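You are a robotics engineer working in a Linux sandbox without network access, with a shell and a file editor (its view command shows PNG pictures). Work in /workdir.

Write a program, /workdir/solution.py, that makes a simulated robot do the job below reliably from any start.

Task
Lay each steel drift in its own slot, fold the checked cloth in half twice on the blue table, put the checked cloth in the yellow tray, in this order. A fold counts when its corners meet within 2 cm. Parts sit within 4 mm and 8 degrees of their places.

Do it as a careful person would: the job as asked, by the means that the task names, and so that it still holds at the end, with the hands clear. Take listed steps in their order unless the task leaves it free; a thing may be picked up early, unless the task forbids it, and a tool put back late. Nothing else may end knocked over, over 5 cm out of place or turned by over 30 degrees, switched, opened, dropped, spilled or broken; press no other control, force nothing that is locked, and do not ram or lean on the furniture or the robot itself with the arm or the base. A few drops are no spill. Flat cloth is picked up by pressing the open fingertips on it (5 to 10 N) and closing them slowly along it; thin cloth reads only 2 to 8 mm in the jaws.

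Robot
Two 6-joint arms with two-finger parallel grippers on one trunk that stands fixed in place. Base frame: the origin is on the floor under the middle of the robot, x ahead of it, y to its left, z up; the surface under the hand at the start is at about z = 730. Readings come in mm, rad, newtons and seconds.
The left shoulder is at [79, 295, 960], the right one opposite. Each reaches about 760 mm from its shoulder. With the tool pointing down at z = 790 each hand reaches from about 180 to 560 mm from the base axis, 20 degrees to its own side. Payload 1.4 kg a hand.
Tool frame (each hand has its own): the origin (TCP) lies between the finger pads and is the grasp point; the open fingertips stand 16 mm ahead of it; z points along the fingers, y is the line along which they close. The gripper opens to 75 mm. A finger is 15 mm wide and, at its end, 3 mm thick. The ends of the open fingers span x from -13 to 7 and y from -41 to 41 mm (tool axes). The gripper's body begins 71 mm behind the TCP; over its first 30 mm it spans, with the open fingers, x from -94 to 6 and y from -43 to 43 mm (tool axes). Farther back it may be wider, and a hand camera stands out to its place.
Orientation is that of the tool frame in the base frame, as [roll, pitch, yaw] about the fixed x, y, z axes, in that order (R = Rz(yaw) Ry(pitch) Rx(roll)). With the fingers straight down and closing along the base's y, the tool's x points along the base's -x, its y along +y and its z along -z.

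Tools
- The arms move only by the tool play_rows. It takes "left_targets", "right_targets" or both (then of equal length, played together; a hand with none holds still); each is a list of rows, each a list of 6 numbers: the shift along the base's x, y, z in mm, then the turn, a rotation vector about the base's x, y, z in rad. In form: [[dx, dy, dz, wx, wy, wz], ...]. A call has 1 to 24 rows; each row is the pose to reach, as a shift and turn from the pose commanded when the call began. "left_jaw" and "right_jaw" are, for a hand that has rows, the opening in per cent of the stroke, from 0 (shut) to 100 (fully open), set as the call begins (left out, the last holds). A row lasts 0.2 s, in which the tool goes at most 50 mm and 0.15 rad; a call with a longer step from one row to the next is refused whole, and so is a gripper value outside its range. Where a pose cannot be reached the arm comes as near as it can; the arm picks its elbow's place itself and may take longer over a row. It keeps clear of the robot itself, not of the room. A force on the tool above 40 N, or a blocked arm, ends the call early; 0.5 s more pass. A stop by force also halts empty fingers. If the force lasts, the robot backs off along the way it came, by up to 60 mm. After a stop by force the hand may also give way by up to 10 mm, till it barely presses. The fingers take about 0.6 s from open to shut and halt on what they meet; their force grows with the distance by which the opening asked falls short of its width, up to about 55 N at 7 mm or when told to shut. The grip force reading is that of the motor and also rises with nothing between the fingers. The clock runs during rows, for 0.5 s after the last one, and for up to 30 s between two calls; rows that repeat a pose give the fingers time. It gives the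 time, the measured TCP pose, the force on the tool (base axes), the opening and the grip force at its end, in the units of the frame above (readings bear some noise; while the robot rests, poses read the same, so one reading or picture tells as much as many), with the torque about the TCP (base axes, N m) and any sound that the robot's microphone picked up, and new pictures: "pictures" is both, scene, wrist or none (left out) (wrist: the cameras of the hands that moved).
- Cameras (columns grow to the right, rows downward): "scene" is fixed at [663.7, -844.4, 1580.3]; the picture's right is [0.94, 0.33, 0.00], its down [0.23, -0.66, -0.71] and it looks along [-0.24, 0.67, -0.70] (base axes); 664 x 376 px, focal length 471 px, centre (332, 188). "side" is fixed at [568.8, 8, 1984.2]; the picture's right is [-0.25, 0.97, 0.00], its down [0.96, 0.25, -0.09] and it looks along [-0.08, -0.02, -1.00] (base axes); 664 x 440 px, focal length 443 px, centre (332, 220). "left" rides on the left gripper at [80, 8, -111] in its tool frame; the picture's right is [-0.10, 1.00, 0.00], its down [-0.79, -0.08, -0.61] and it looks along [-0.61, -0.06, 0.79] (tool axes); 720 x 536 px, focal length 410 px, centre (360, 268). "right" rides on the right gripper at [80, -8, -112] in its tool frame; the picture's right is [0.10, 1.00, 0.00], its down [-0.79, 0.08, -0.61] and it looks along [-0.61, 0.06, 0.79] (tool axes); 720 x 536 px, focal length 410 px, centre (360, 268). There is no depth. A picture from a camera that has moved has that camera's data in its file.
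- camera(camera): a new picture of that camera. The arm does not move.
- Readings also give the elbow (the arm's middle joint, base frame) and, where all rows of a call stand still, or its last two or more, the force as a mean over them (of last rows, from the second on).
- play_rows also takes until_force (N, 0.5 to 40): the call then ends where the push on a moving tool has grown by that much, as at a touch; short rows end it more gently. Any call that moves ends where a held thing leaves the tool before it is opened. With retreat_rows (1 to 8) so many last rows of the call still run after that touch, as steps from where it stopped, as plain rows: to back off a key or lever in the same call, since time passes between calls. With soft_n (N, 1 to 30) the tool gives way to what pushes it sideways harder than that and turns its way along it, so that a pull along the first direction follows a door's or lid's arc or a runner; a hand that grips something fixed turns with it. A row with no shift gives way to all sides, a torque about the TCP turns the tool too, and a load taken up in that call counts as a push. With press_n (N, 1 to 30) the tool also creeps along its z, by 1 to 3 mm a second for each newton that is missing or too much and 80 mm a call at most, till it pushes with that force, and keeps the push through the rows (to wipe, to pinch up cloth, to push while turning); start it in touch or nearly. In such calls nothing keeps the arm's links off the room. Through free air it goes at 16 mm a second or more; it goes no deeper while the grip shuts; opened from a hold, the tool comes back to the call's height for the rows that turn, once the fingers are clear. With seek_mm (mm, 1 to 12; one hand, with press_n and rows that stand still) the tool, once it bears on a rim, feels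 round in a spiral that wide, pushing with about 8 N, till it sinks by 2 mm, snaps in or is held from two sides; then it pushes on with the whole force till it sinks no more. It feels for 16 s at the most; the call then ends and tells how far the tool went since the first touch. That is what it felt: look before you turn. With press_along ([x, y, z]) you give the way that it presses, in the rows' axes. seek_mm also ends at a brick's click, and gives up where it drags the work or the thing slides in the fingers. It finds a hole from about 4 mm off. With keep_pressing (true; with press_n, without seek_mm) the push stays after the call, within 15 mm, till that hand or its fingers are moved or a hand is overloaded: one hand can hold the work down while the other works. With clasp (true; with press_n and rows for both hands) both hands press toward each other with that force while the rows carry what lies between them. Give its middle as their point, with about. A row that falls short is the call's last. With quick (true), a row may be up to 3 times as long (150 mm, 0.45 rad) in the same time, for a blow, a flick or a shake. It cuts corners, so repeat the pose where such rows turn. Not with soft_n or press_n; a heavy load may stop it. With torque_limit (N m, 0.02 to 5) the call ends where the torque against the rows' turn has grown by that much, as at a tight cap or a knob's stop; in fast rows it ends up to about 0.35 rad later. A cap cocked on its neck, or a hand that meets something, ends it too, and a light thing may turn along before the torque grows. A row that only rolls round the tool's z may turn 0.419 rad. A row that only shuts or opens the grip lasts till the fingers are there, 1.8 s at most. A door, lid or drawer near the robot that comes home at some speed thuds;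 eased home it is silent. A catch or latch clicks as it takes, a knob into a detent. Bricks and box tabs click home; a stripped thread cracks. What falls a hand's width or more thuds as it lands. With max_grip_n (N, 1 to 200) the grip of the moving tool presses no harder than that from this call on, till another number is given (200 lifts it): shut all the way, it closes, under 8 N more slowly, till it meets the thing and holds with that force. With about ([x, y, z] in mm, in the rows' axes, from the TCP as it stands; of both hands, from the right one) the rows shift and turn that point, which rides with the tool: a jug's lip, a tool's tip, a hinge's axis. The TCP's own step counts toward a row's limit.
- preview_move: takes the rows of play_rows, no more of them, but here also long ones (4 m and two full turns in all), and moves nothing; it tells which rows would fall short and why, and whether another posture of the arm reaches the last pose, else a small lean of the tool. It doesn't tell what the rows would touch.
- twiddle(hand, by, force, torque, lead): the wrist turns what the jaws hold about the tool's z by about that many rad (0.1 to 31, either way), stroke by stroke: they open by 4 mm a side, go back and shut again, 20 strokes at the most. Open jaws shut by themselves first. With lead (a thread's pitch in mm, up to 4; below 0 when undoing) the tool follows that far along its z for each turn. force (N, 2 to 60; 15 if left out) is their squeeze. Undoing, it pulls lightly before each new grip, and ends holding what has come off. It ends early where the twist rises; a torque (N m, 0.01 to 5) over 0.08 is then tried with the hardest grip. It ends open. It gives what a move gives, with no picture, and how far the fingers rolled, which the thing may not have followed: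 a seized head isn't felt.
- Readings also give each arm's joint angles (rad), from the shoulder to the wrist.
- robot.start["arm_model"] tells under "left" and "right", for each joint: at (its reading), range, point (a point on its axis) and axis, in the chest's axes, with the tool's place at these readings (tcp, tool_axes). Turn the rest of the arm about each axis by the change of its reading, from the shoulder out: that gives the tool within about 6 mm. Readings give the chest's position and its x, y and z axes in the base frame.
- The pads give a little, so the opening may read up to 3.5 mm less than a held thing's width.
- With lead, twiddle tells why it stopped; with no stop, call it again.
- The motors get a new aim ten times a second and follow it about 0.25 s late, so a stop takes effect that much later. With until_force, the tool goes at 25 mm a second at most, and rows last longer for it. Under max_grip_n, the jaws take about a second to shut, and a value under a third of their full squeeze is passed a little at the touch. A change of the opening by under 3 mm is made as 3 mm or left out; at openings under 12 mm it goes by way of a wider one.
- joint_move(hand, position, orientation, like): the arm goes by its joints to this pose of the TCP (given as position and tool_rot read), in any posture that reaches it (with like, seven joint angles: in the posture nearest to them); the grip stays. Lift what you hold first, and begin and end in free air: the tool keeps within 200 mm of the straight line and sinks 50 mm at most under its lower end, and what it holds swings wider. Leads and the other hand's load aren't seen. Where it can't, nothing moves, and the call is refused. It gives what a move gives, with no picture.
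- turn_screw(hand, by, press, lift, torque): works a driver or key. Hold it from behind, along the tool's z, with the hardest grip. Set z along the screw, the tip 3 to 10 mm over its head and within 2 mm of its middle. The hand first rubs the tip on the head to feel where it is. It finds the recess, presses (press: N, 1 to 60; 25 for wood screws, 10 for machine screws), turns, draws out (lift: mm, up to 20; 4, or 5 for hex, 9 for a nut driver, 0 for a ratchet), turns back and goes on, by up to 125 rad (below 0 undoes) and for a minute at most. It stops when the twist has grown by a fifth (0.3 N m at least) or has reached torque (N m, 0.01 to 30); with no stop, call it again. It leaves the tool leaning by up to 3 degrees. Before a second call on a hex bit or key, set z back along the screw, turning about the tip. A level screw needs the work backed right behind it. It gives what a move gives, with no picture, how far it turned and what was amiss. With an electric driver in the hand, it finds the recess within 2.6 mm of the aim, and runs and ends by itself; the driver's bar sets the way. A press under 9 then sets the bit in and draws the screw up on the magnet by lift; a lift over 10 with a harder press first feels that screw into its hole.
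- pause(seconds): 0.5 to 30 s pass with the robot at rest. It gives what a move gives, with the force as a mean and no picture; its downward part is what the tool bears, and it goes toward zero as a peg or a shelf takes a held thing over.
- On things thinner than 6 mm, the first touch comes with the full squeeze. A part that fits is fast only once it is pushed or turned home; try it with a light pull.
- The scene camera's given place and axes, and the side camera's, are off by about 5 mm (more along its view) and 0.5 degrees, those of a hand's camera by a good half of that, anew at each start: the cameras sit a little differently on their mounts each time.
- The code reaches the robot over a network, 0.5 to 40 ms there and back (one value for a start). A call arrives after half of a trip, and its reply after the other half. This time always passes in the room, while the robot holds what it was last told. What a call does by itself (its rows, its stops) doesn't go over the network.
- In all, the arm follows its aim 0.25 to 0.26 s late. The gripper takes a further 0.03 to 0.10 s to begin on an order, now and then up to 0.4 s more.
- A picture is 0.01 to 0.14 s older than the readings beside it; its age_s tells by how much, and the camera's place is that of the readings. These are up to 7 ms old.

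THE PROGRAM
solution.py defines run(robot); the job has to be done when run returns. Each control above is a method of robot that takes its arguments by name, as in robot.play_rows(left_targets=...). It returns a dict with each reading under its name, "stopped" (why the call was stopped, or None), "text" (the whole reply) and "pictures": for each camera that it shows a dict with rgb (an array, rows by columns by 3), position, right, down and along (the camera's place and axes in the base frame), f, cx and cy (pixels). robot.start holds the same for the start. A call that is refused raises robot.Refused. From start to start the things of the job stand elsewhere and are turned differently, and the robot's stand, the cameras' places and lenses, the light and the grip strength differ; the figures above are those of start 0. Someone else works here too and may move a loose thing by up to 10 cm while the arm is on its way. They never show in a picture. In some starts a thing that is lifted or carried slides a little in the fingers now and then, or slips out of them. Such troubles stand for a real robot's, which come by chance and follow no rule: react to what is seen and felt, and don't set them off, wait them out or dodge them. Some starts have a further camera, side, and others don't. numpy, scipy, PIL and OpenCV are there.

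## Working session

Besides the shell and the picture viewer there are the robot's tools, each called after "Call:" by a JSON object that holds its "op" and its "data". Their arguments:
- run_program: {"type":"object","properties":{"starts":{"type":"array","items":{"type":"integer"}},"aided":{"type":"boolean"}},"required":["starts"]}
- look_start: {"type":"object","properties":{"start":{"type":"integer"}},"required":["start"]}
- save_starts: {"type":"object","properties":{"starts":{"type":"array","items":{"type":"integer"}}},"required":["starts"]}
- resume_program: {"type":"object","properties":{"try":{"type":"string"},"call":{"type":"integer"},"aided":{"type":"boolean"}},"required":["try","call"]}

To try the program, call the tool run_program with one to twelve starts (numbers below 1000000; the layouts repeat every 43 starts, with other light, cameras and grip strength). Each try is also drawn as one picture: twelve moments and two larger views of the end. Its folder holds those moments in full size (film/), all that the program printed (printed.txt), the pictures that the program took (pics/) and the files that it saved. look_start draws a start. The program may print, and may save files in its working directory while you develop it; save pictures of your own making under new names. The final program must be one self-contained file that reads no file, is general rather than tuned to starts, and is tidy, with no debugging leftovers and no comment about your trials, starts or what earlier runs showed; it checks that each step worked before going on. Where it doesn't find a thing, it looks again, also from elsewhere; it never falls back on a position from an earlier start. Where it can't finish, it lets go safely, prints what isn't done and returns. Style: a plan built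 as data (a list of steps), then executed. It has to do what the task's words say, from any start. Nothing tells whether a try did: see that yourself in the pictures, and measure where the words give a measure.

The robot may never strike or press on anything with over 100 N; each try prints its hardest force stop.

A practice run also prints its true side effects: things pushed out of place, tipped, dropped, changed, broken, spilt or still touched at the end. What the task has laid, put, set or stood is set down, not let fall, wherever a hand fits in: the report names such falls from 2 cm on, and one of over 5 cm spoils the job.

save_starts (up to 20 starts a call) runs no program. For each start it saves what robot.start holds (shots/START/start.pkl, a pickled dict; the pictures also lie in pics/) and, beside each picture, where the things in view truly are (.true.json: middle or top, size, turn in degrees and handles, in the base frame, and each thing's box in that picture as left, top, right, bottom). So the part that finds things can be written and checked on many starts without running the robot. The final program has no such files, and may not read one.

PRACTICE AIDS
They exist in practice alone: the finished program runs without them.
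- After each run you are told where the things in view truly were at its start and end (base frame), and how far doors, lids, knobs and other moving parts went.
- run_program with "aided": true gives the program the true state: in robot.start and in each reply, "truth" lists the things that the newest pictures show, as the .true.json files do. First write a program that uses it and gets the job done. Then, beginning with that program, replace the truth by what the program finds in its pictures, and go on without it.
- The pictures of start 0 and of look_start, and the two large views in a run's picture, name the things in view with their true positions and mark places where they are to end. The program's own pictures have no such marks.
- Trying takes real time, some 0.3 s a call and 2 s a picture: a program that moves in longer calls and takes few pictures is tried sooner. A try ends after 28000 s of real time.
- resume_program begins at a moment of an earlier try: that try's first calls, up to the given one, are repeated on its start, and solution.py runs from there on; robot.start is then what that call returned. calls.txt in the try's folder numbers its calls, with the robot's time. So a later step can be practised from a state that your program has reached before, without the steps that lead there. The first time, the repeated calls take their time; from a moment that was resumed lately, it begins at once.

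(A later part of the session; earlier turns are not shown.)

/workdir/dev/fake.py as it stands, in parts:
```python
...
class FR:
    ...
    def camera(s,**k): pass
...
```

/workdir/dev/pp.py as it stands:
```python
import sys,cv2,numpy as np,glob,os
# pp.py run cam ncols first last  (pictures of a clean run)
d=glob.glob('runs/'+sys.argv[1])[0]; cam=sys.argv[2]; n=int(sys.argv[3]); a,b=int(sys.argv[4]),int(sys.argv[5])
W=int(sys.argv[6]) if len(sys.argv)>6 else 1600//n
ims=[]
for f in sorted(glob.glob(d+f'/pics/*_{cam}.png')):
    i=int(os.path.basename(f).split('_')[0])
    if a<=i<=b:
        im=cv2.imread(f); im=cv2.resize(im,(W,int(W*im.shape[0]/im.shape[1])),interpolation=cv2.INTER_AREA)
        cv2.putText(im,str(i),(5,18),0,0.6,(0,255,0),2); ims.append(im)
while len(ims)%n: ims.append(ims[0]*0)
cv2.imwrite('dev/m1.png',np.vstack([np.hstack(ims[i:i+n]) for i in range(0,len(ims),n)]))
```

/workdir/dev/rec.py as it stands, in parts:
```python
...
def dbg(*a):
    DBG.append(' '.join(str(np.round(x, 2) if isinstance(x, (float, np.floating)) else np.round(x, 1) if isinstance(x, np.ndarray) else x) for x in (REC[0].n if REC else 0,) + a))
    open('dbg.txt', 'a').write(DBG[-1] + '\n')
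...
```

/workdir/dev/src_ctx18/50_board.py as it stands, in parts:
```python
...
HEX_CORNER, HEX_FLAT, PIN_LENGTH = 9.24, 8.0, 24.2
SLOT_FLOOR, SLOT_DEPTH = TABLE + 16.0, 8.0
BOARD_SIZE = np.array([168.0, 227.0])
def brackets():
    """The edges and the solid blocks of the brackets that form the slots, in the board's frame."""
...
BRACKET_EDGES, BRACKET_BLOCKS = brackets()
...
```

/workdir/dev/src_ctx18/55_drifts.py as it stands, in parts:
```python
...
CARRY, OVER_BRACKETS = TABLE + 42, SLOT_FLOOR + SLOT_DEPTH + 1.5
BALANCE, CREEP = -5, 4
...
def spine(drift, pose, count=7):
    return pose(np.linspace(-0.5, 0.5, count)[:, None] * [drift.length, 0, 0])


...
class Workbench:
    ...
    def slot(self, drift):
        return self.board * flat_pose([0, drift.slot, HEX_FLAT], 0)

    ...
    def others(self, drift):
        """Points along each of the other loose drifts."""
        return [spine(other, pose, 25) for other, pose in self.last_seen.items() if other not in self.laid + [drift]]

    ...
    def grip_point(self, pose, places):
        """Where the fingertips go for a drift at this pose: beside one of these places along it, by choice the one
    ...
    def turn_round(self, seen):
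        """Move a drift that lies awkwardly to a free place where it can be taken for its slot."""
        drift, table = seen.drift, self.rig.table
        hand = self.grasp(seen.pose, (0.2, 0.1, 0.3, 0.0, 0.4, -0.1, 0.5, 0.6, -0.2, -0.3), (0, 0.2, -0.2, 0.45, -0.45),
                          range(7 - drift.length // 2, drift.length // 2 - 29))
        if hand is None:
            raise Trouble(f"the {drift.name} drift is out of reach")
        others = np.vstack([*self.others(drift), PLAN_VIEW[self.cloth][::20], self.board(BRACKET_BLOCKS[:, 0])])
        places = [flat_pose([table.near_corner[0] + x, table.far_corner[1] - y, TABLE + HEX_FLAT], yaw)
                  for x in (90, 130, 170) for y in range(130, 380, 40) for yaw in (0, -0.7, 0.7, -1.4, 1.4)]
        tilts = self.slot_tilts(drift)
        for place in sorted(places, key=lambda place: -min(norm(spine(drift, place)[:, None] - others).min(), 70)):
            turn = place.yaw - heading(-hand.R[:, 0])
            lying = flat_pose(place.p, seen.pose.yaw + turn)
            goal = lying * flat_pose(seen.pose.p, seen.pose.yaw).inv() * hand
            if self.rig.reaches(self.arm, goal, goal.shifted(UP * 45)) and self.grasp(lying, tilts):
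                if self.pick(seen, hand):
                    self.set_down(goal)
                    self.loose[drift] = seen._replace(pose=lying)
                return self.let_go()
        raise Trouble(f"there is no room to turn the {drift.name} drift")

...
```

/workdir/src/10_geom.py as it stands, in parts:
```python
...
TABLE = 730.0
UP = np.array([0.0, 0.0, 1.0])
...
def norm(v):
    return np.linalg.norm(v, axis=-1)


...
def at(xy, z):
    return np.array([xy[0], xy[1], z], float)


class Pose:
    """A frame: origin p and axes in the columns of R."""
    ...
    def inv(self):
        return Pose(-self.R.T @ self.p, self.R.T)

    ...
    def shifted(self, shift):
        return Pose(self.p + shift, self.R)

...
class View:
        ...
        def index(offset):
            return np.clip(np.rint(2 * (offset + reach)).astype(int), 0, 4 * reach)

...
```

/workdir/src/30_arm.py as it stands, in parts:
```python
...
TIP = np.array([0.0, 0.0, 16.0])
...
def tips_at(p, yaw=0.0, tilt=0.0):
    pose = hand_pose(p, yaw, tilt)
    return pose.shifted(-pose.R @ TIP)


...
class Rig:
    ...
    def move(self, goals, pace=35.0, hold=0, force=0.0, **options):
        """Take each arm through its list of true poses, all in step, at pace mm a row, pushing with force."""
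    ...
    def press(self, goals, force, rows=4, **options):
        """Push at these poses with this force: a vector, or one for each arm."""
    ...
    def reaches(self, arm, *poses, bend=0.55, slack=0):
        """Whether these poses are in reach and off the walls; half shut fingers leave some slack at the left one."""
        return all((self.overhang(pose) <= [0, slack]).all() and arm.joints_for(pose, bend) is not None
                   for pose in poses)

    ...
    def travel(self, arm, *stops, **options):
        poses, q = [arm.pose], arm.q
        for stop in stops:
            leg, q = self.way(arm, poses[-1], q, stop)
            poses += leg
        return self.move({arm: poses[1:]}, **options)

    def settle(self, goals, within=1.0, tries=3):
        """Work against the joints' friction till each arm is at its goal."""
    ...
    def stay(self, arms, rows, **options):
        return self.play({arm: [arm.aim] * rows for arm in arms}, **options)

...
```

View /workdir/dev/m1.png

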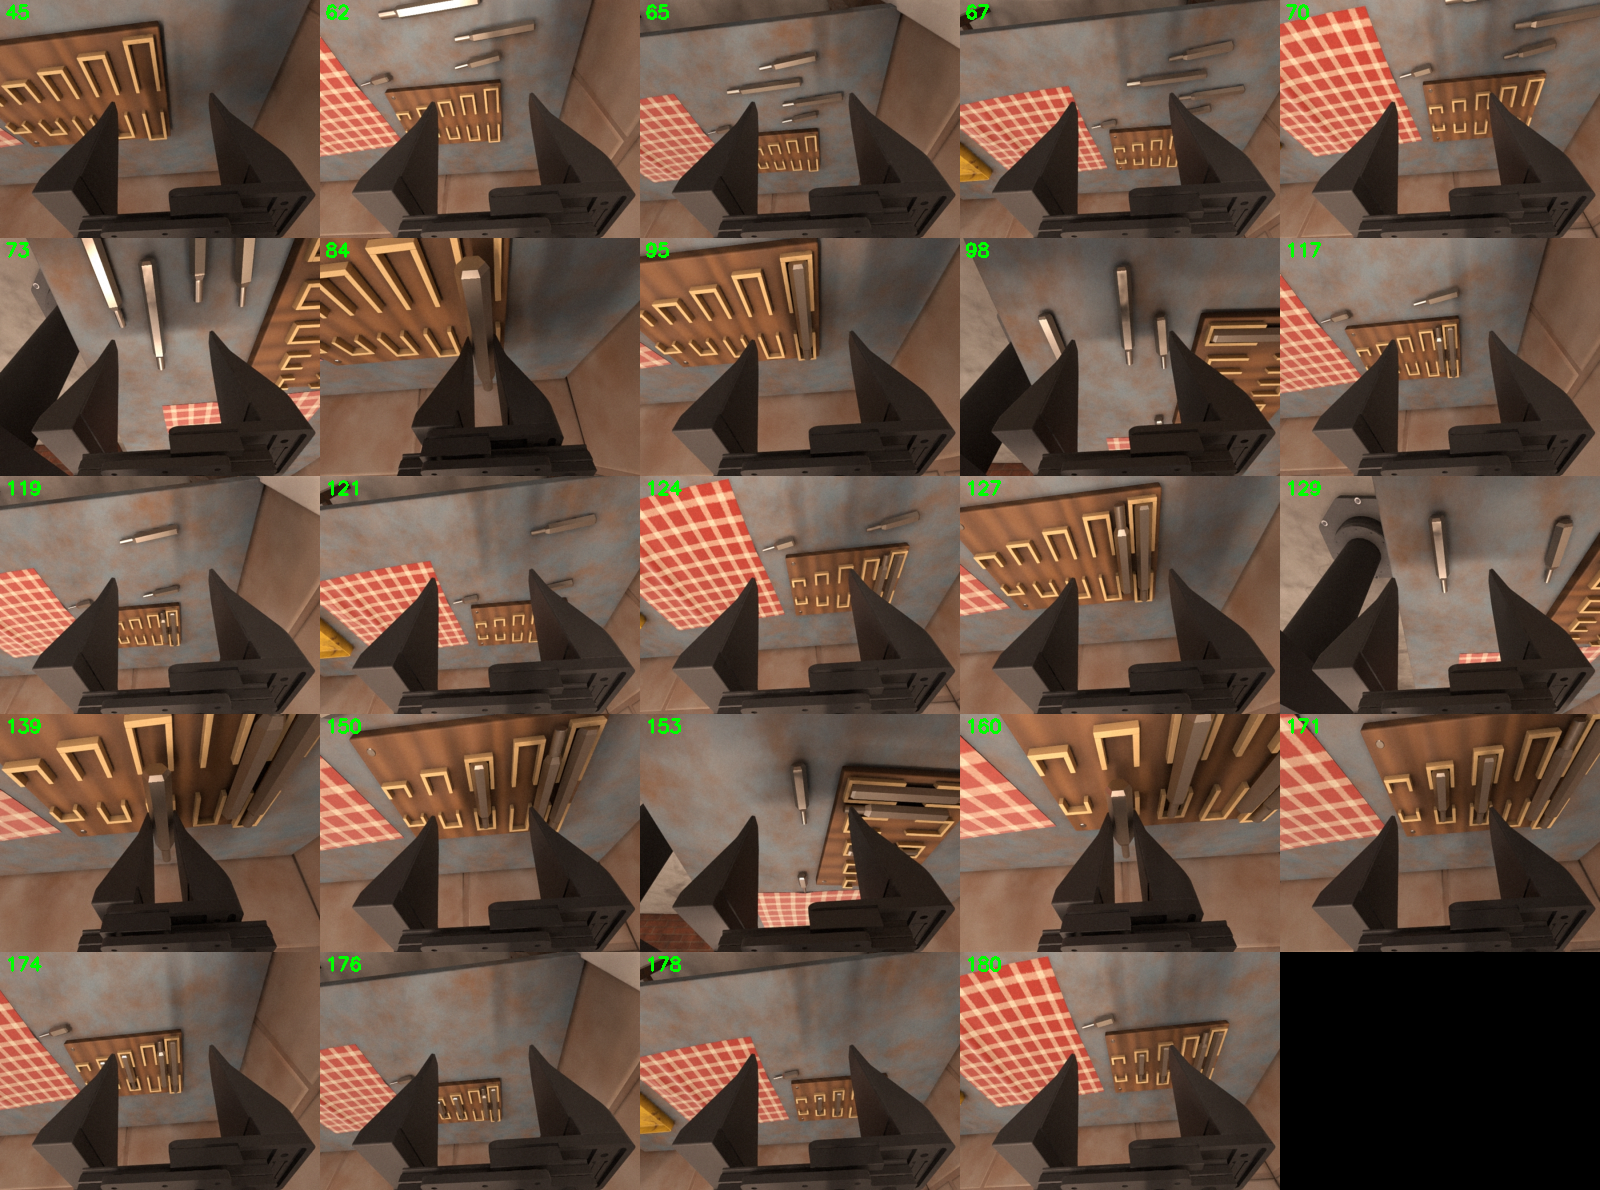

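```bash
cd /workdir && python3 dev/pp.py 136_start1071 left 8 200 406; sed -n '85,106p;185,376p' runs/136_start1071/calls.txt | awk '{printf "%s:%s ", $1,$2}'
```

```text
85:166.5 86:168.2 87:169.8 88:174.2 89:175.1 90:176.6 91:177.6 92:179.9 93:181.5 94:183.0 95:183.8 96:185.9 97:186.6 98:188.8 99:189.5 100:191.6 101:192.3 102:211.6 103:212.3 104:216.4 105:217.2 106:219.1 185:347.0 186:353.4 187:354.3 188:355.9 189:357.4 190:359.8 191:360.5 192:362.7 193:363.5 194:365.5 195:366.2 196:368.7 197:369.4 198:374.4 199:375.1 200:376.7 201:377.7 202:378.6 203:380.4 204:381.9 205:383.5 206:385.0 207:386.6 208:388.1 209:389.3 210:390.9 211:392.2 212:394.8 213:395.5 214:397.5 215:398.3 216:400.4 217:401.1 218:403.3 219:404.0 220:412.8 221:413.5 222:415.4 223:416.6 224:418.1 225:419.9 226:420.8 227:422.3 228:423.5 229:425.4 230:426.1 231:428.1 232:428.9 233:431.0 234:431.7 235:433.9 236:434.6 237:436.6 238:437.3 239:440.9 240:441.6 241:452.4 242:453.1 243:455.4 244:456.4 245:457.3 246:459.5 247:461.1 248:462.7 249:464.2 250:470.6 251:471.5 252:472.8 253:475.2 254:475.9 255:478.0 256:478.7 257:480.9 258:481.6 259:483.7 260:484.4 261:486.6 262:487.4 263:491.0 264:491.8 265:501.6 266:502.3 267:504.8 268:505.9 269:507.4 270:509.2 271:510.1 272:511.6 273:512.8 274:515.2 275:515.9 276:518.0 277:518.8 278:520.8 279:521.5 280:523.6 281:524.4 282:526.6 283:527.4 284:529.6 285:530.3 286:533.8 287:534.6 288:536.7 289:537.4 290:546.5 291:547.2 292:549.2 293:550.0 294:551.9 295:552.7 296:554.9 297:555.6 298:557.5 299:558.2 300:560.4 301:561.1 302:564.7 303:565.5 304:567.5 305:568.2 306:582.0 307:582.7 308:584.5 309:585.5 310:586.4 311:587.7 312:589.3 313:591.2 314:592.1 315:593.7 316:594.8 317:597.2 318:598.0 319:600.0 320:600.8 321:602.8 322:603.5 323:605.6 324:606.3 325:608.6 326:609.4 327:611.7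 328:612.4 329:616.0 330:616.8 331:618.9 332:619.6 333:635.9 334:636.6 335:639.2 336:640.3 337:641.9 338:643.4 339:645.0 340:651.3 341:652.2 342:653.8 343:655.3 344:657.7 345:658.4 346:660.4 347:661.1 348:663.1 349:663.8 350:665.9 351:666.6 352:668.9 353:669.6 354:672.0 355:672.7 356:676.3 357:677.1 358:679.2 359:680.0 360:695.2 361:695.9 362:698.5 363:699.5 364:700.5 365:702.3 366:703.8 367:705.4 368:706.9 369:713.2 370:714.1 371:715.7 372:717.2 373:720.4 374:721.1 375:722.6 376:724.2 
```

View /workdir/dev/m1.png

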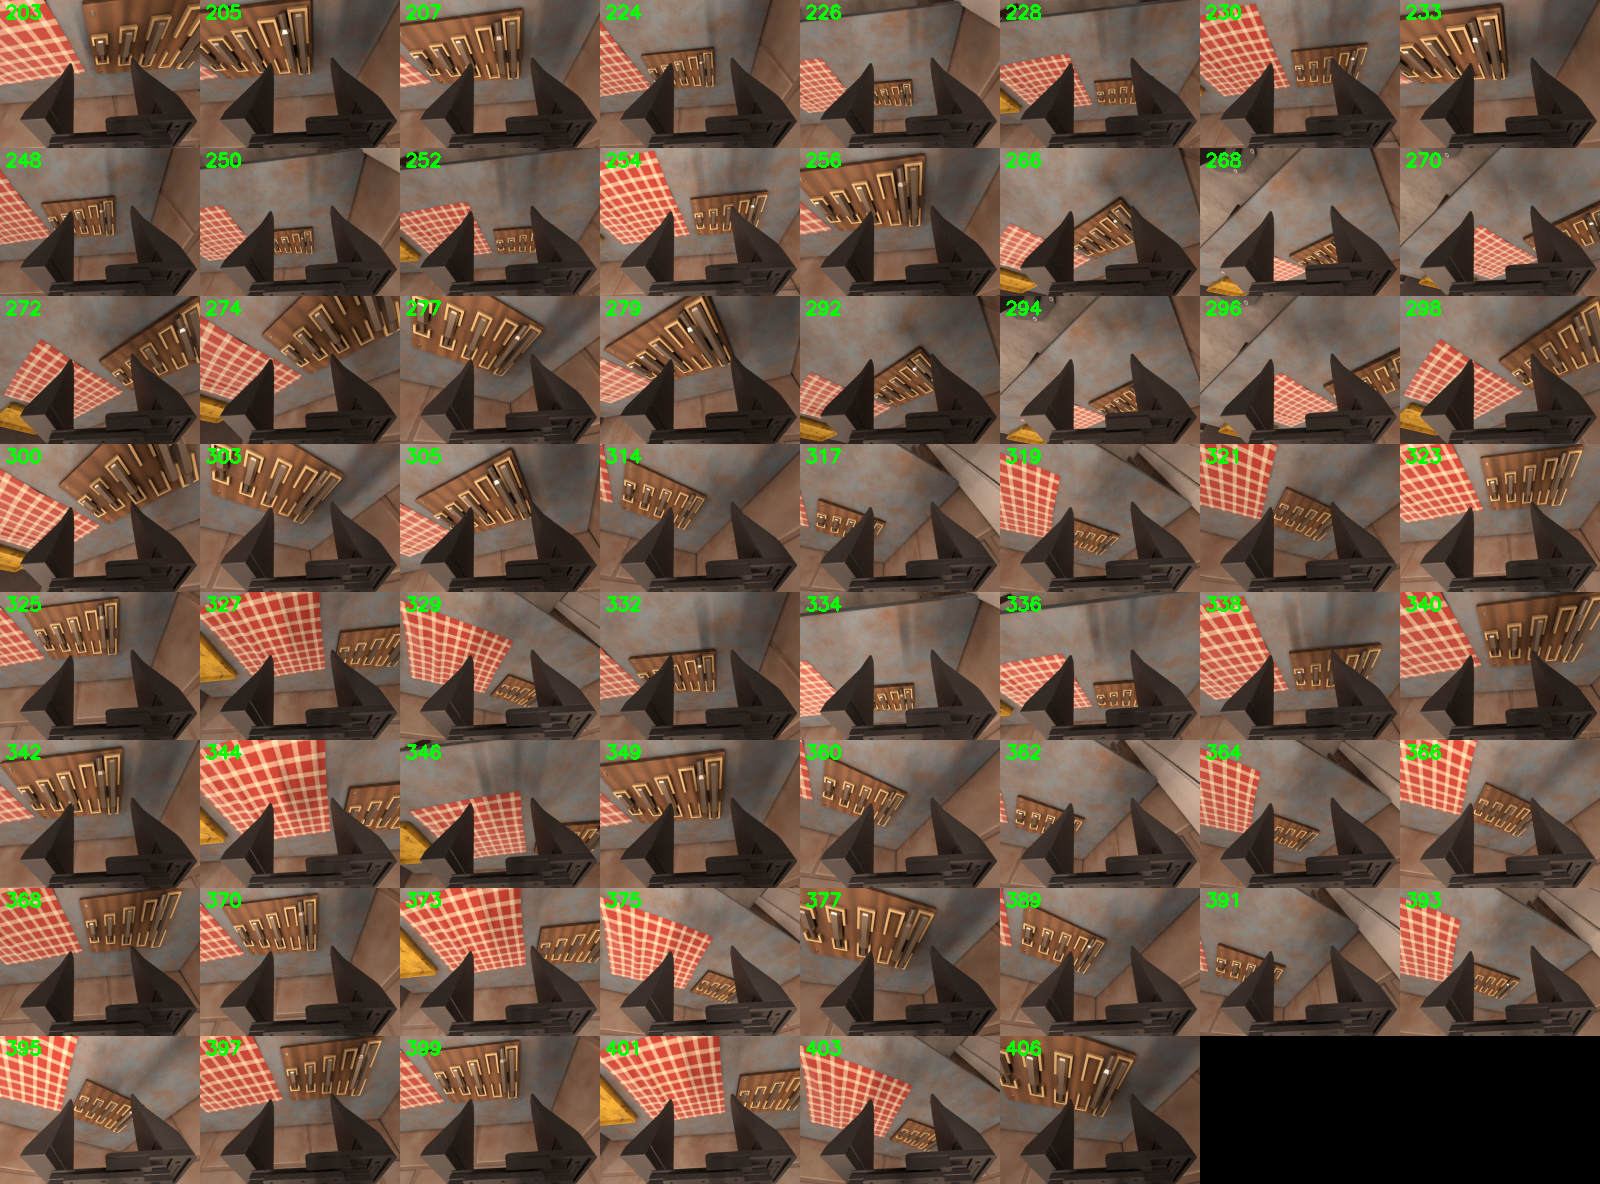

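```bash
cd /workdir && for s in 1060 1074; do ls runs/136_start$s/pics/*.png | sed 's/.*\///; s/.png//' | tail -32 | tr '\n' ' '; echo; done; ls runs/136_start1060/film; cat dev/x3.py; cat dev/x5.py; cat dev/x6.py
```

```text
252_left 252_right 254_left 254_right 256_left 256_right 260_left 260_right 269_scene 279_scene 282_left 283_right 293_left 293_right 298_scene 306_scene 309_left 310_right 319_left 319_right 321_left 321_right 324_left 324_right 327_left 327_right 336_scene 338_scene 340_right 343_scene 351_scene 370_right 
267_scene 277_scene 280_left 281_right 291_left 291_right 296_scene 304_scene 307_left 308_right 316_left 316_right 322_scene 330_scene 333_left 334_right 343_left 343_right 345_left 345_right 348_left 348_right 352_left 352_right 361_scene 363_scene 365_right 368_scene 376_scene 393_right 395_scene 425_right 
00_0s.png
01_35s.png
02_71s.png
03_108s.png
04_159s.png
05_225s.png
06_285s.png
07_361s.png
08_437s.png
09_524s.png
10_556s.png
11_611s.png
SKIP = range(12, 17); SURE = 2.0
import random
_pick = Workbench.pick; _seen_n = {}
def _pick2(s, seen, hand):
    d = seen.drift; k = _seen_n[d.name] = _seen_n.get(d.name, 0) + 1
    if k == 1 and seen.pose.p[2] < 742 and random.random() < 0.45:
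        off = random.choice([-1, 1]) * random.uniform(12, max(13, d.length / 2 - (12 if d.length > 70 else 10)))
        off = min(off, d.length / 2 - 28)
        h = hand.shifted(seen.pose.R[:, 0] * off)
        if s.rig.reaches(s.arm, h, h.shifted(UP * 45)):
            blind = random.random() < 0.4; _BLIND[:] = [blind]
            dbg('T inject', d.name, round(off), 'blind' * blind)
            return _pick(s, seen._replace(pose=seen.pose.shifted(seen.pose.R[:, 0] * off)), h)
    return _pick(s, seen, hand)
Workbench.pick = _pick2
_BLIND = [False]; _ih = Workbench.in_hand
def _ih2(s, view, drift, held, spread):
    seen = _ih(s, view, drift, held, spread)
    if _BLIND[0]:
        _BLIND[0] = False; dbg('would', seen.contrast, (s.arm.pose * held).inv()(seen.pose.p)); return Sighting(drift, s.arm.pose * held, 0.6, 100)
    return seen
Workbench.in_hand = _ih2
_seated = Workbench.seated; _once = set()
def _seated2(s, drift):
    ok = _seated(s, drift)
    if ok and drift not in _once and random.random() < 0.15:
        _once.add(drift); dbg('T unseat', drift.name); s.laid.remove(drift); s.loose[drift] = Sighting(drift, s.slot(drift), 0.7, 200); return False
    return ok
Workbench.seated = _seated2
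def resume_job(R, run, step, last=99):
    rig = load_rig(R, f'/workdir/runs/{run}/step{step}.pkl'); plan = plan_for(rig); C = _LAUNDRY[-1]
    l = [l for l in open(f'/workdir/runs/{run}/dbg.txt') if ' board [' in l][-1]; open('dbg.txt', 'a').write(l)
    v = np.array(re.findall(r'[-\d.]+', l.split('board')[1]), float); C.bench.board = flat_pose(v[:3], v[3])
    C.tray, C.cloth = [s and Patch(*s) for s in pickle.load(open(f'/workdir/runs/{run}/state{step}.pkl', 'rb'))]
    try:
        for i, (aim, f, *a) in list(enumerate(plan))[step + 1:last]: f(*a); dbg('step', i, aim)
    except Exception as e: dbg('T FAILED', repr(e), traceback.format_exc())
    print(*[l.replace(' T ', ' ')[:300] for l in DBG if ' T ' in l], sep=' | ')
_LAUNDRY = []; _linit = Laundry.__init__
def _li(s, *a): _linit(s, *a); _LAUNDRY.append(s)
Laundry.__init__ = _li
def which(R, pattern):
    import glob
    T = {t['name']: t for t in R.start['truth']}; c = np.array(T['checked cloth']['own_corners']); best = (99, None)
    for d in sorted(glob.glob(f'/workdir/runs/{pattern}')):
        try: s = pickle.load(open(d + '/state15.pkl', 'rb')); n = [int(l.split()[0]) for l in open(d + '/dbg.txt') if ' step ' in l and 'turn the folded' in l][0]
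        except Exception: continue
        if norm(s[1][0] - c.mean(0)[:2]) > 150: continue
        l = [l for l in open(d + '/calls.txt') if l.split()[0] == str(n)][0]
        best = min(best, (abs(float(l.split()[1]) - R.start['time_s']), d.split('/')[-1]))
    return best[1]
def go(R):
    resume_job(R, which(R, '12[01]_*'), 15)
SKIP = range(2, 12)
```

View /workdir/runs/136_start1074/film.png

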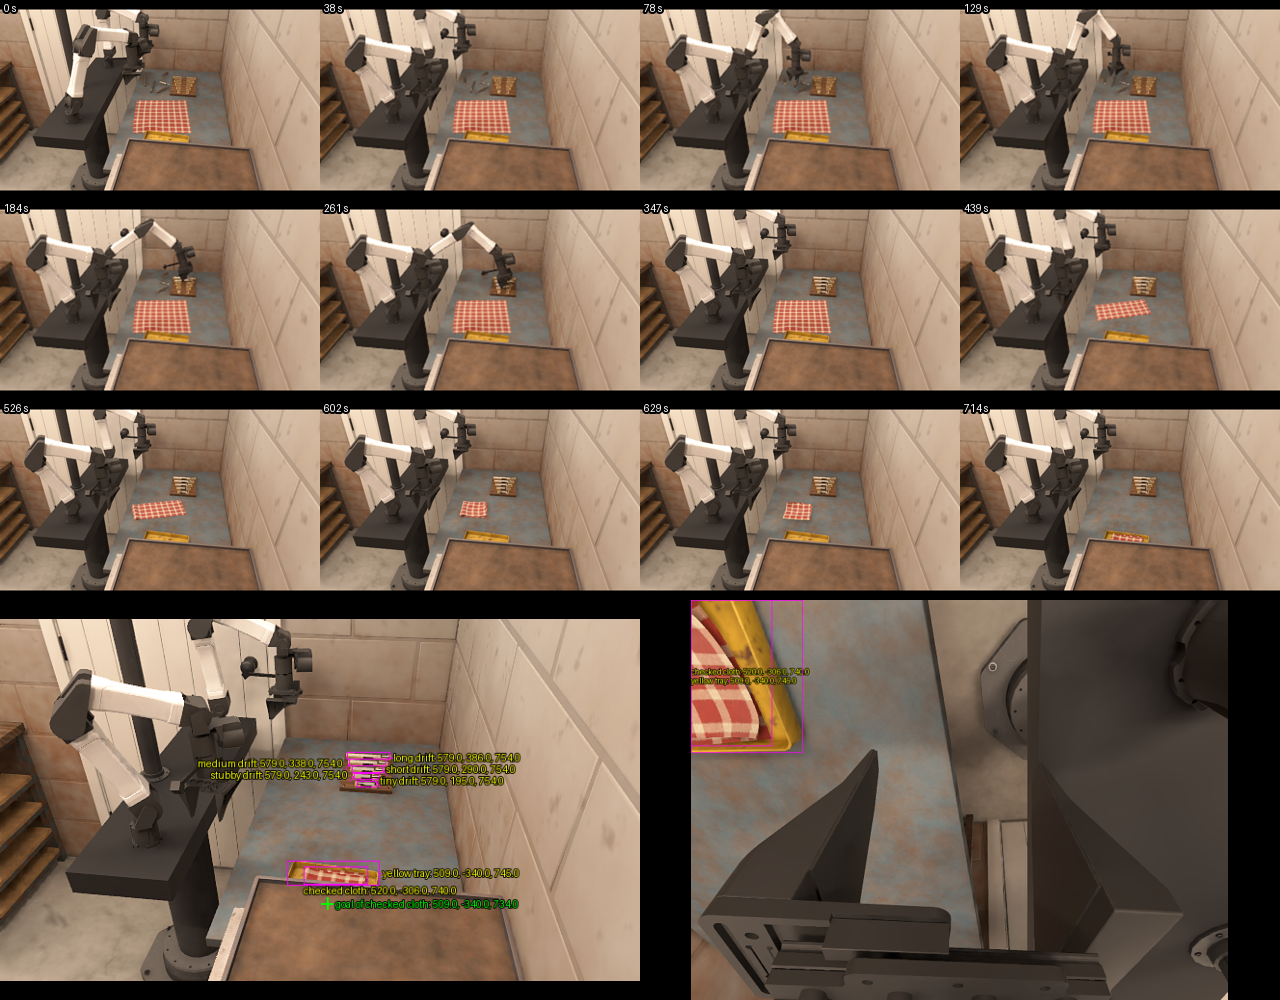

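```bash
cd /workdir && python3 - <<'E'
import cv2,numpy as np
def L(s,n,crop=None):
    im=cv2.imread(f'runs/136_start{s}/pics/{n}.png')
    if crop: x,y,w,h=crop; im=im[y:y+h,x:x+w]
    im=cv2.resize(im,(533,397),interpolation=cv2.INTER_CUBIC); cv2.putText(im,f'{s} {n}',(5,18),0,0.6,(0,255,0),2); return im
rows=[[L(1060,'324_left'),L(1060,'327_left'),L(1060,'327_right')],[L(1060,'336_scene',(220,130,200,149)),L(1060,'351_scene',(220,130,200,149)),L(1060,'370_right')],[L(1074,'376_scene',(220,130,200,149)),L(1074,'393_right'),L(1074,'425_right')]]
cv2.imwrite('dev/m1.png',np.vstack([np.hstack(r) for r in rows]))
E
```

```text
(no output)
```

View /workdir/dev/m1.png

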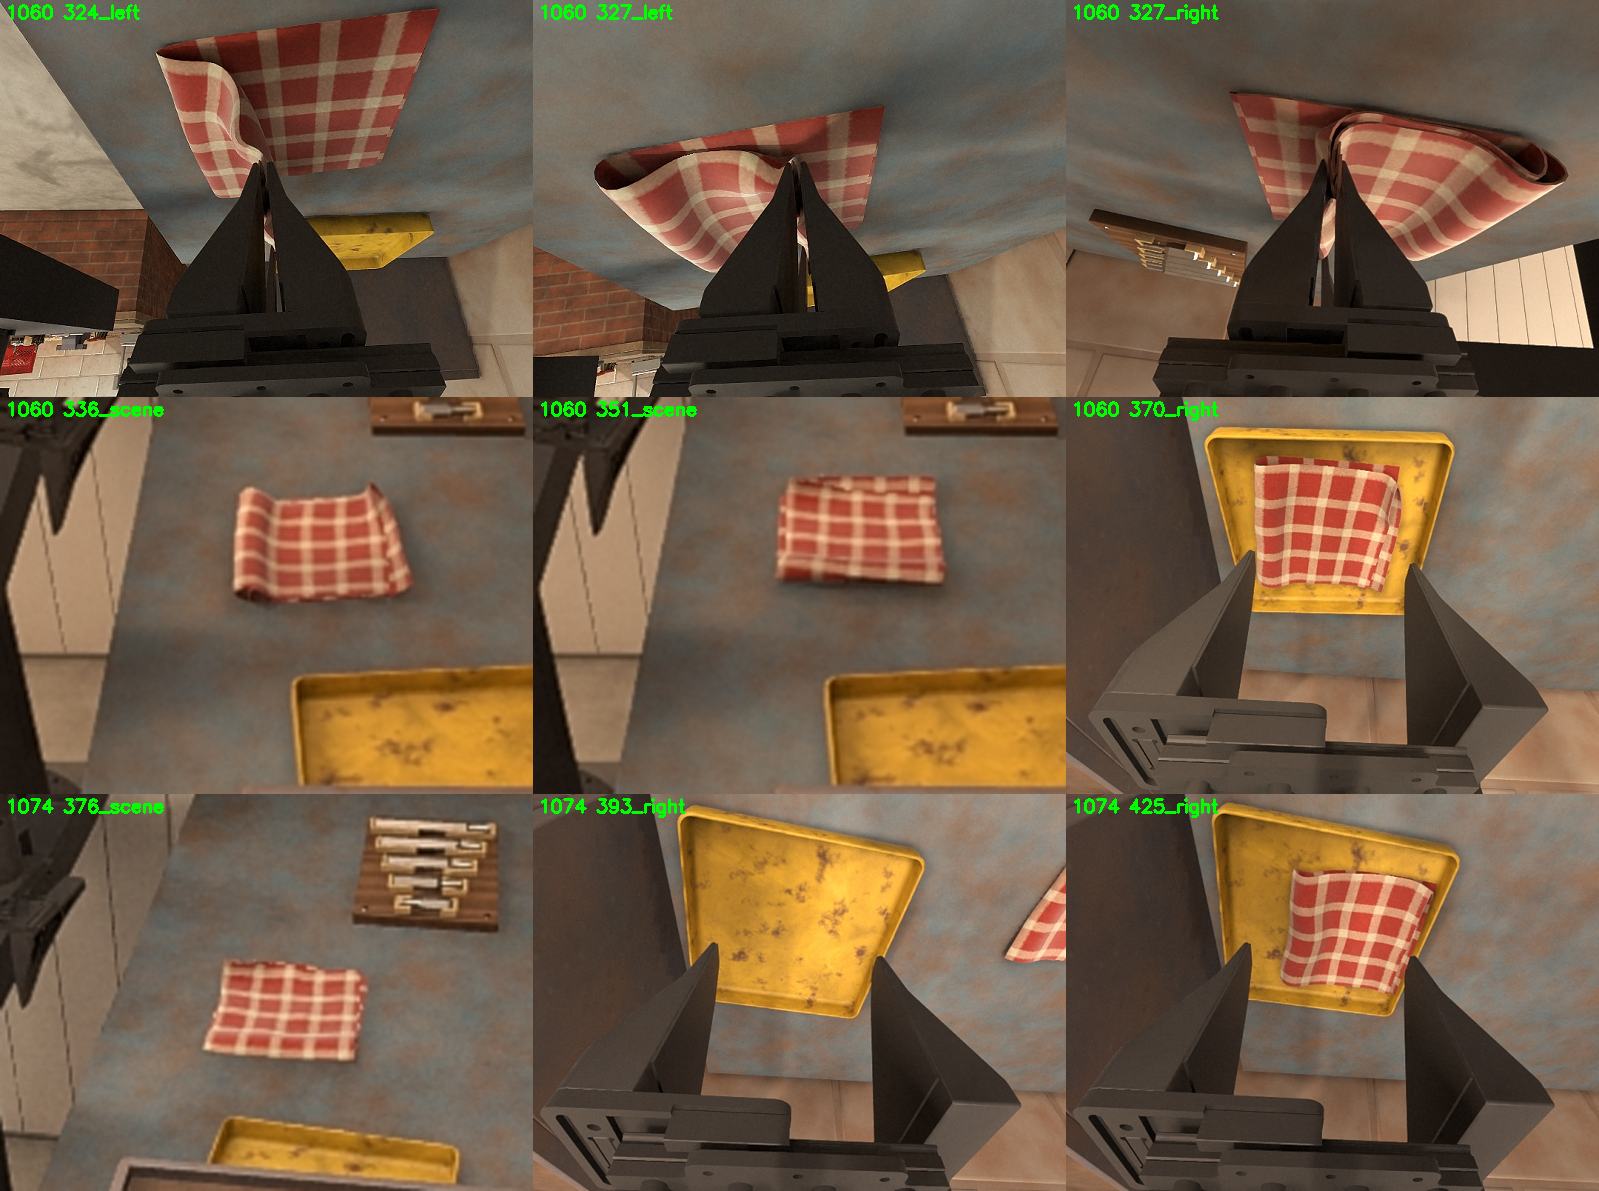

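```bash
cd /workdir && grep -n -A75 'def grip_point' src/55_drifts.py; grep -n -B2 -A4 'def others' src/55_drifts.py; cat dev/full2.py; cat dev/dd.py
```

```text
161:    def grip_point(self, pose, places):
162-        """Where the fingertips go for a drift at this pose: beside one of these places along it, by choice the one
163-        that balances it, and clear of the brackets. None if these bar them all."""
164-        if pose.p[2] < SLOT_FLOOR:
165-            point = pose([BALANCE, 0, 0])
166-            return at(point, max(point[2] - HEX_FLAT, TABLE))
167-        walls = pose.inv()(self.board(BRACKET_EDGES.reshape(-1, 3)))[:, :2]
168-        barred, _, along = min(((abs(walls - [along, 0]) < [13, 22]).all(1).any(), abs(along - BALANCE), along)
169-                               for along in places)
170-        point = pose([along, 0, 0])
171-        if not barred:
172-            return at(point + [CREEP, 0, 0], SLOT_FLOOR)
173-        return at(point, OVER_BRACKETS) if point[2] > OVER_BRACKETS + 3 else None
174-
175-    def grasp(self, pose, tilts, skews=(0.0,), places=range(BALANCE - 1, 2)):
176-        """A hand pose that takes a drift lying at this pose, by choice with its butt toward the camera."""
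177-        point = self.grip_point(pose, places)
178-        for skew, turn, tilt in itertools.product(skews, (0, np.pi), tilts if point is not None else ()):
179-            hand = tips_at(point + UP * 6 * abs(np.sin(tilt)), pose.yaw + skew + turn, tilt)
180-            if self.rig.reaches(self.arm, hand, hand.shifted(UP * 45), slack=9):
181-                return hand
182-        return None
183-
184-    def crowding(self, drift, hand):
185-        """How badly the board and the other drifts are in the way of the lowered jaws."""
186-        tips = hand([[x, y, TIP[2]] for x in (-12, 0, 12) for y in np.linspace(-26, 26, 14)])
187-        gaps = [norm((points[:, None] - tips)[..., :2]).min() - HEX_CORNER for points in self.others(drift)]
188-        if tips[:, 2].min() < SLOT_FLOOR - 3:
189-            gaps.append((abs(self.board.inv()(tips)[:, :2]) - BOARD_SIZE / 2).max(1).min())
190-        return sum(min(gap - 2.5, 0) ** 2 for gap in gaps)
191-
192-    def holds(self):
193-        return 9 < self.arm.opening < 24
194-
195-    def pick(self, seen, hand):
196-        """Take the drift and lift it. Returns its pose in the hand, or None."""
197-        rig, arm, across = self.rig, self.arm, hand.R[:, 1]
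198-        aside = min(range(-15, 16), key=lambda by: self.crowding(seen.drift, hand.shifted(across * by)) + 0.2 * abs(by))
199-        hand = hand.shifted(across * aside)
200-        dbg('aside', aside)
201-        rig.travel(arm, hand.shifted(UP * 45), hand.shifted(UP * 22), jaw=40, hold=1)
202-        rig.settle({arm: hand.shifted(UP * 22)}, 1.5, 2)
203-        rig.move({arm: [hand.shifted(UP * 5)]}, pace=8)
204-        rig.press({arm: hand}, -UP * (1.5 if hand(TIP)[2] < OVER_BRACKETS else 0.5))
205-        for side in np.array([1, -1]) * (np.sign(aside) or 1):
206-            if arm.pose.p[2] > hand.p[2] + 6:
207-                rig.press({arm: hand}, across * side * 5 - UP * 2)
208-                rig.press({arm: Pose(at(arm.pose.p, hand.p[2]), hand.R)}, -2.5 * UP)
209-        if arm.pose.p[2] > hand.p[2] + 6:
210-            return None
211-        rig.stay([arm], 5, jaw=0, max_grip_n=200)
212-        if not self.holds():
213-            return None
214-        held = arm.pose.inv() * seen.pose
215-        held = aligned(held, flat_pose([0, 0, 0], 0), held.p * [1, 0, 1], unit(held.R[:, 0] * [1, 0, 1]))
216-        arm.load = 0.018 * (seen.drift.length - 26)
217-        hand = Pose(at(arm.pose.p, hand.p[2]), hand.R)
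218-        rig.move({arm: [hand.shifted(UP * max(CARRY + HEX_FLAT - seen.pose.p[2], 22))]}, pace=15)
219-        return held if self.holds() else None
220-
221-    def let_go(self):
222-        arm = self.arm
223-        arm.load = 0.0
224-        self.rig.play({arm: [arm.read] * 2})
225-        self.rig.stay([arm], 4, jaw=max(30, arm.opening + 8))
226-        self.rig.move({arm: [arm.pose.shifted(UP * np.clip(TABLE + 75 - arm.pose.p[2], 10, 50))]}, pace=12)
227-
228-    def set_down(self, pose):
229-        """Carry what is held to where the hand has this pose, and stand it on the table."""
230-        self.rig.travel(self.arm, pose.shifted(UP * (CARRY - TABLE)), pace=25)
231-        if self.holds():
232-            self.rig.move({self.arm: [pose.shifted(UP * 5)]}, pace=8)
233-            self.rig.press({self.arm: pose}, -1.5 * UP)
234-
235-    def turn_round(self, seen):
236-        """Move a drift that lies awkwardly to a free place where it can be taken for its slot."""
130-                self.loose[seen.drift], self.last_seen[seen.drift] = seen._replace(evidence=evidence), seen.pose
131-
132:    def others(self, drift):
133-        """Points along each of the other loose drifts."""
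134-        return [spine(other, pose, 25) for other, pose in self.last_seen.items() if other not in self.laid + [drift]]
135-
136-    def find(self, drift):
_plan_for = plan_for
def plan_for(rig):
    plan = _plan_for(rig); C = plan[-2][1].__self__; out = []
    def wrapd(i, f):
        def g(*a):
            f(*a)
            if i >= 12: dump_rig(rig, f'step{i}.pkl'); pickle.dump((C.tray and tuple(C.tray), C.cloth and tuple(C.cloth)), open(f'state{i}.pkl', 'wb'))
            if i == 1: dbg('board', C.bench.board.p, C.bench.board.yaw)
        return g
    return [(s[0], wrapd(i, s[1]), *s[2:]) for i, s in enumerate(plan) if i not in SKIP]
SKIP = ()
def go(R):
    job(R)
    print(*[l.replace(' T ', ' ')[:300] for l in DBG if ' T ' in l], sep=' | ')
import pickle,sys,numpy as np
run,name,a,b=sys.argv[1],sys.argv[2],int(sys.argv[3]),int(sys.argv[4]); log=pickle.load(open(f'runs/{run}/log.pkl','rb'))
for i in range(a,b+1):
    n,k,o=log[i]; t=[t for t in o.get('truth') or [] if t['name'].startswith(name)]
    if 'left_position' in o: print(i,len(k.get('left_targets',[])),k.get('left_jaw'),np.round(o['left_position'],1),np.round(o['left_tool_rot'],2),np.round(o['left_ft_force']),o['left_gripper_width'],[{k:v for k,v in x.items() if k not in('name','box','size','handles')} for x in t],(o['stopped'] or '')[:50])
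```

```bash
cd /workdir && python3 - <<'E'
def sub(f,a,b):
    s=open(f).read()
    assert s.count(a)==1,(f,a,s.count(a))
    open(f,'w').write(s.replace(a,b))
d='src/55_drifts.py'
sub(d,'''        """Points along each of the other loose drifts."""
        return [spine(other, pose, 25) for other, pose in self.last_seen.items() if other not in self.laid + [drift]]
''','''        """Points along each of the other drifts."""
        return [spine(other, self.slot(other) if other in self.laid else pose, 25)
                for other, pose in self.last_seen.items() if other is not drift]
''')
s=open(d).read()
i=s.index('    def grip_point('); j=s.index('        rig.stay([arm], 5, jaw=0, max_grip_n=200)')
s=s[:i]+'''    def grip_point(self, pose, anywhere):
        """Where the fingertips go for a drift at this pose: by choice where they balance it, and clear of the
        brackets. None if that cannot be had and they may not take it anywhere along its body."""
        if pose.p[2] < SLOT_FLOOR:
            point = pose([BALANCE, 0, 0])
            return at(point, max(point[2] - HEX_FLAT, TABLE))
        walls = pose.inv()(self.board(BRACKET_EDGES.reshape(-1, 3)))[:, :2]
        walls = np.r_[walls[abs(walls[:, 1]) < 22, 0], np.inf]
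        places = range(7 - anywhere.length // 2, anywhere.length // 2 - 27) if anywhere else range(BALANCE - 1, 2)
        along = min(places, key=lambda along: (np.clip(16 - abs(walls - along).min(), 0, 3), abs(along - BALANCE)))
        point = pose([along, 0, 0])
        if abs(walls - along).min() > 13:
            return at(point + [CREEP, 0, 0], SLOT_FLOOR)
        if point[2] > OVER_BRACKETS + 3:
            return at(point, OVER_BRACKETS)
        return at(point, SLOT_FLOOR + SLOT_DEPTH) if anywhere else None

    def grasp(self, pose, tilts, skews=(0.0,), anywhere=None):
        """A hand pose that takes a drift lying at this pose, by choice with its butt toward the camera."""
        point = self.grip_point(pose, anywhere)
        for skew, turn, tilt in itertools.product(skews, (0, np.pi), tilts if point is not None else ()):
            hand = tips_at(point + UP * 6 * abs(np.sin(tilt)), pose.yaw + skew + turn, tilt)
            if self.rig.reaches(self.arm, hand, hand.shifted(UP * 45), slack=9):
                return hand
        return None

    def crowding(self, drift, hand, span, aside):
        """How badly the board and the drifts are in the way of jaws that are lowered this wide and this far aside."""
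        tips = hand([[x, aside + y, TIP[2]] for x in (-12, 0, 12) for y in np.linspace(-1, 1, 14) * (span / 2 + 6)])
        gaps = [norm((points[:, None] - tips)[..., :2]).min() - HEX_CORNER - 2.5 for points in self.others(drift)]
        gaps += [span / 2 + side * aside - HEX_CORNER - 5.5 for side in (-1, 1)]
        if tips[:, 2].min() < SLOT_FLOOR - 3:
            gaps.append(3 * ((abs(self.board.inv()(tips)[:, :2]) - BOARD_SIZE / 2).max(1).min() - 2.5))
        return (np.minimum(gaps, 0) ** 2).sum() + 0.2 * (abs(aside) + 40 - span)

    def holds(self):
        return 9 < self.arm.opening < 24

    def straddle(self, drift, hand):
        """Lower the open fingers on either side of a drift, working them past what they land on. False if they stick."""
        rig, arm, across = self.rig, self.arm, hand.R[:, 1]
        span, aside = min(((span, aside) for span in (40, 30, 22) for aside in range(5 - span // 2, span // 2 - 4)),
                          key=lambda choice: self.crowding(drift, hand, *choice))
        dbg('aside', span, aside)
        for nudge in (0, 4, -4):
            goal = hand.shifted(across * (aside + nudge))
            rig.travel(arm, goal.shifted(UP * 45), goal.shifted(UP * 22), jaw=span, hold=1)
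            rig.settle({arm: goal.shifted(UP * 22)}, 1.5, 2)
            rig.move({arm: [goal.shifted(UP * 5)]}, pace=8)
            rig.press({arm: goal}, -UP * (1.5 if goal(TIP)[2] < OVER_BRACKETS else 0.5))
            for side in np.array([1, -1]) * (np.sign(aside) or 1):
                dbg('high', arm.pose.p[2] - goal.p[2], 'off', (arm.pose.p - goal.p) @ across)
                if arm.pose.p[2] > goal.p[2] + 6:
                    rig.press({arm: goal}, across * side * 5 - UP * 2)
                    rig.press({arm: Pose(at(arm.pose.p, goal.p[2]), goal.R)}, -2.5 * UP)
            if arm.pose.p[2] < goal.p[2] + 6:
                return True
            dbg('T stuck', drift.name, span, aside, nudge, arm.pose.p[2] - goal.p[2])
        return False

    def pick(self, seen, hand):
        """Take the drift and lift it. Returns its pose in the hand, or None."""
        rig, arm = self.rig, self.arm
        if not self.straddle(seen.drift, hand):
            return None
'''+s[j:]
open(d,'w').write(s)
sub(d,'''(0, 0.2, -0.2, 0.45, -0.45),
                          range(7 - drift.length // 2, drift.length // 2 - 29))''','''(0, 0.2, -0.2, 0.45, -0.45),
                          drift)''')
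E
grep -n -A75 'def turn_round' src/55_drifts.py | grep -n dbg; grep -n 'dbg\|truth' src/55_drifts.py; sed -n 1,200p dev/rec.py | head -80; cat dev/full.py
```

```text
35:285-            dbg('wide', fits[0].contrast, [(int(taken.inv()(o.pose.p)[0]), round(float(o.contrast), 2)) for o in sorted(fits, key=lambda o: -o.contrast)[:4]])
60:310-            dbg('ins', drift.name, seen.contrast, bool(found), (arm.pose * held).step_to(seen.pose) * DEG)
142:                dbg('survey', effort, [(d.name, round(s.evidence / d.length, 1)) for d, s in self.loose.items()])
149:                dbg('hover', drift.name, seen and (seen.drift.name, round(seen.contrast, 2), round(seen.evidence / seen.drift.length, 1)))
205:        dbg('aside', span, aside)
213:                dbg('high', arm.pose.p[2] - goal.p[2], 'off', (arm.pose.p - goal.p) @ across)
219:            dbg('T stuck', drift.name, span, aside, nudge, arm.pose.p[2] - goal.p[2])
285:            dbg('wide', fits[0].contrast, [(int(taken.inv()(o.pose.p)[0]), round(float(o.contrast), 2)) for o in sorted(fits, key=lambda o: -o.contrast)[:4]])
310:            dbg('ins', drift.name, seen.contrast, bool(found), (arm.pose * held).step_to(seen.pose) * DEG)
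342:            dbg('seated', drift.name, flat.contrast, likeliest.contrast, slot.inv()(flat.pose.p), heading(-self.arm.pose.R[:, 0]))
361:        dbg('picked', bool(held), self.arm.opening)
379:                dbg('trouble', error)


import pickle, time
np.set_printoptions(suppress=True, precision=2, linewidth=200)
class Rec:
    def __init__(s, robot):
        s.r = robot; s.start = robot.start; s.Refused = robot.Refused; s.log = [('start', {}, robot.start)]; s.truth = {}; s.note(robot.start)
    def note(s, o):
        for t in o.get('truth') or []: s.truth[t['name']] = t
        s.last = o
    def __getattr__(s, name):
        def f(**k):
            o = getattr(s.r, name)(**k); s.log.append((name, k, o)); s.note(o)
            odd = o.get('stopped') or ('REACH' if 'out of reach' in o['text'] and 'out of reach' not in s.log[-2][2]['text'] else None)
            if odd:
                dbg('odd', odd[:110]); s.odd = vars(s).get('odd', 0) + 1
                if s.odd < 4: print(' ', len(s.log) - 1, odd.replace('stopped in row', '')[:62])
            return o
        return f
    def save(s): pickle.dump(s.log, open('log.pkl', 'wb'))
    @property
    def n(s): return len(s.log) - 1
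DEG = np.array([1, 1, 1, 57.3, 57.3, 57.3])
import os
def dump_rig(rig, name='rig.pkl'):
    def enc(o):
        if isinstance(o, Pose): return ('Pose', o.p, o.R)
        if isinstance(o, (list, tuple)): return [enc(x) for x in o]
        return o
    pickle.dump([{k: enc(v) for k, v in vars(o).items()} for o in rig.arms + [rig.table]], open(name, 'wb'))
def load_rig(R, path):
    def dec(o):
        if isinstance(o, tuple): return Pose(*o[1:])
        if isinstance(o, list): return [dec(x) for x in o]
        return o
    objs = [object.__new__(c) for c in (Arm, Arm, Table)]
    for o, d in zip(objs, pickle.load(open(path, 'rb'))): vars(o).update({k: dec(v) for k, v in d.items()})
    for o in objs[:2]: o.aim_known = getattr(o, 'aim_known', True)
    rig = object.__new__(Rig); rig.robot = R; rig.left, rig.right = rig.arms = objs[:2]; rig.table = objs[2]; rig.pictures = {}
    return rig
def ticket(name):
    for i in range(1000):
        try: os.mkdir(f'/workdir/dev/tickets/{name}_{i}'); return i
        except FileExistsError: pass
def run(robot):
    R = Rec(robot)
    try: go(R)
    finally: R.save()
DBG = []
def dbg(*a):
    DBG.append(' '.join(str(np.round(x, 2) if isinstance(x, (float, np.floating)) else np.round(x, 1) if isinstance(x, np.ndarray) else x) for x in (REC[0].n if REC else 0,) + a))
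    open('dbg.txt', 'a').write(DBG[-1] + '\n')
REC = []
def run(robot):
    R = Rec(robot); REC.append(R)
    try: go(R)
    finally: R.save()

def truth(tag, rig, pictures='both'):
    R = REC[0]
    if not R.truth: return
    rig.stay(rig.arms, 1, pictures=pictures); t = R.truth['checked cloth']; c = np.array(t['own_corners'])
    dbg('T', tag, ' '.join(','.join(str(int(v)) for v in p) for p in np.r_[c[:1] - [0, 0, 731], c[1:] - at(c[0], 731)]), 'top', t.get('top_z'), 'pairs', int(norm(c[0] - c[3])), int(norm(c[1] - c[2])), 'all', int(norm(c[:, None] - c).max()), 'jaws', *[a.opening for a in rig.arms])
def resume(R, run, name):
    rig = load_rig(R, f'/workdir/runs/{run}/{name}.pkl'); l = [l for l in open(f'/workdir/runs/{run}/dbg.txt') if ' board ' in l][0]
    v = np.array(re.findall(r'[-\d.]+', l.split('board')[1]), float); R.truth.setdefault('x', 0)
    open('dbg.txt', 'a').write(l); return rig, Laundry(rig, flat_pose(v[:3], v[3]))
def corners(rig, N, t):
    rig.stay(rig.arms, 1, pictures='scene'); c = np.array(REC[0].truth['checked cloth']['own_corners']) - at(N, 731)
    return (c @ rot(UP * t)).round().astype(int)
def catch_up(rig, run, first, last):
    log = pickle.load(open(f'/workdir/runs/{run}/log.pkl', 'rb'))
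    for n, k, o in log[first + 1:last + 1]:
        if n != 'play_rows': continue
        for a in rig.arms:
            a.take(o)
            if a.name + '_targets' in k: a.aim = a.read if o['stopped'] or 'out of reach' in o['text'] else a.aim.moved(np.array(k[a.name + '_targets'][-1]))

def which(R, pattern):
    import glob
import traceback
job = run
```

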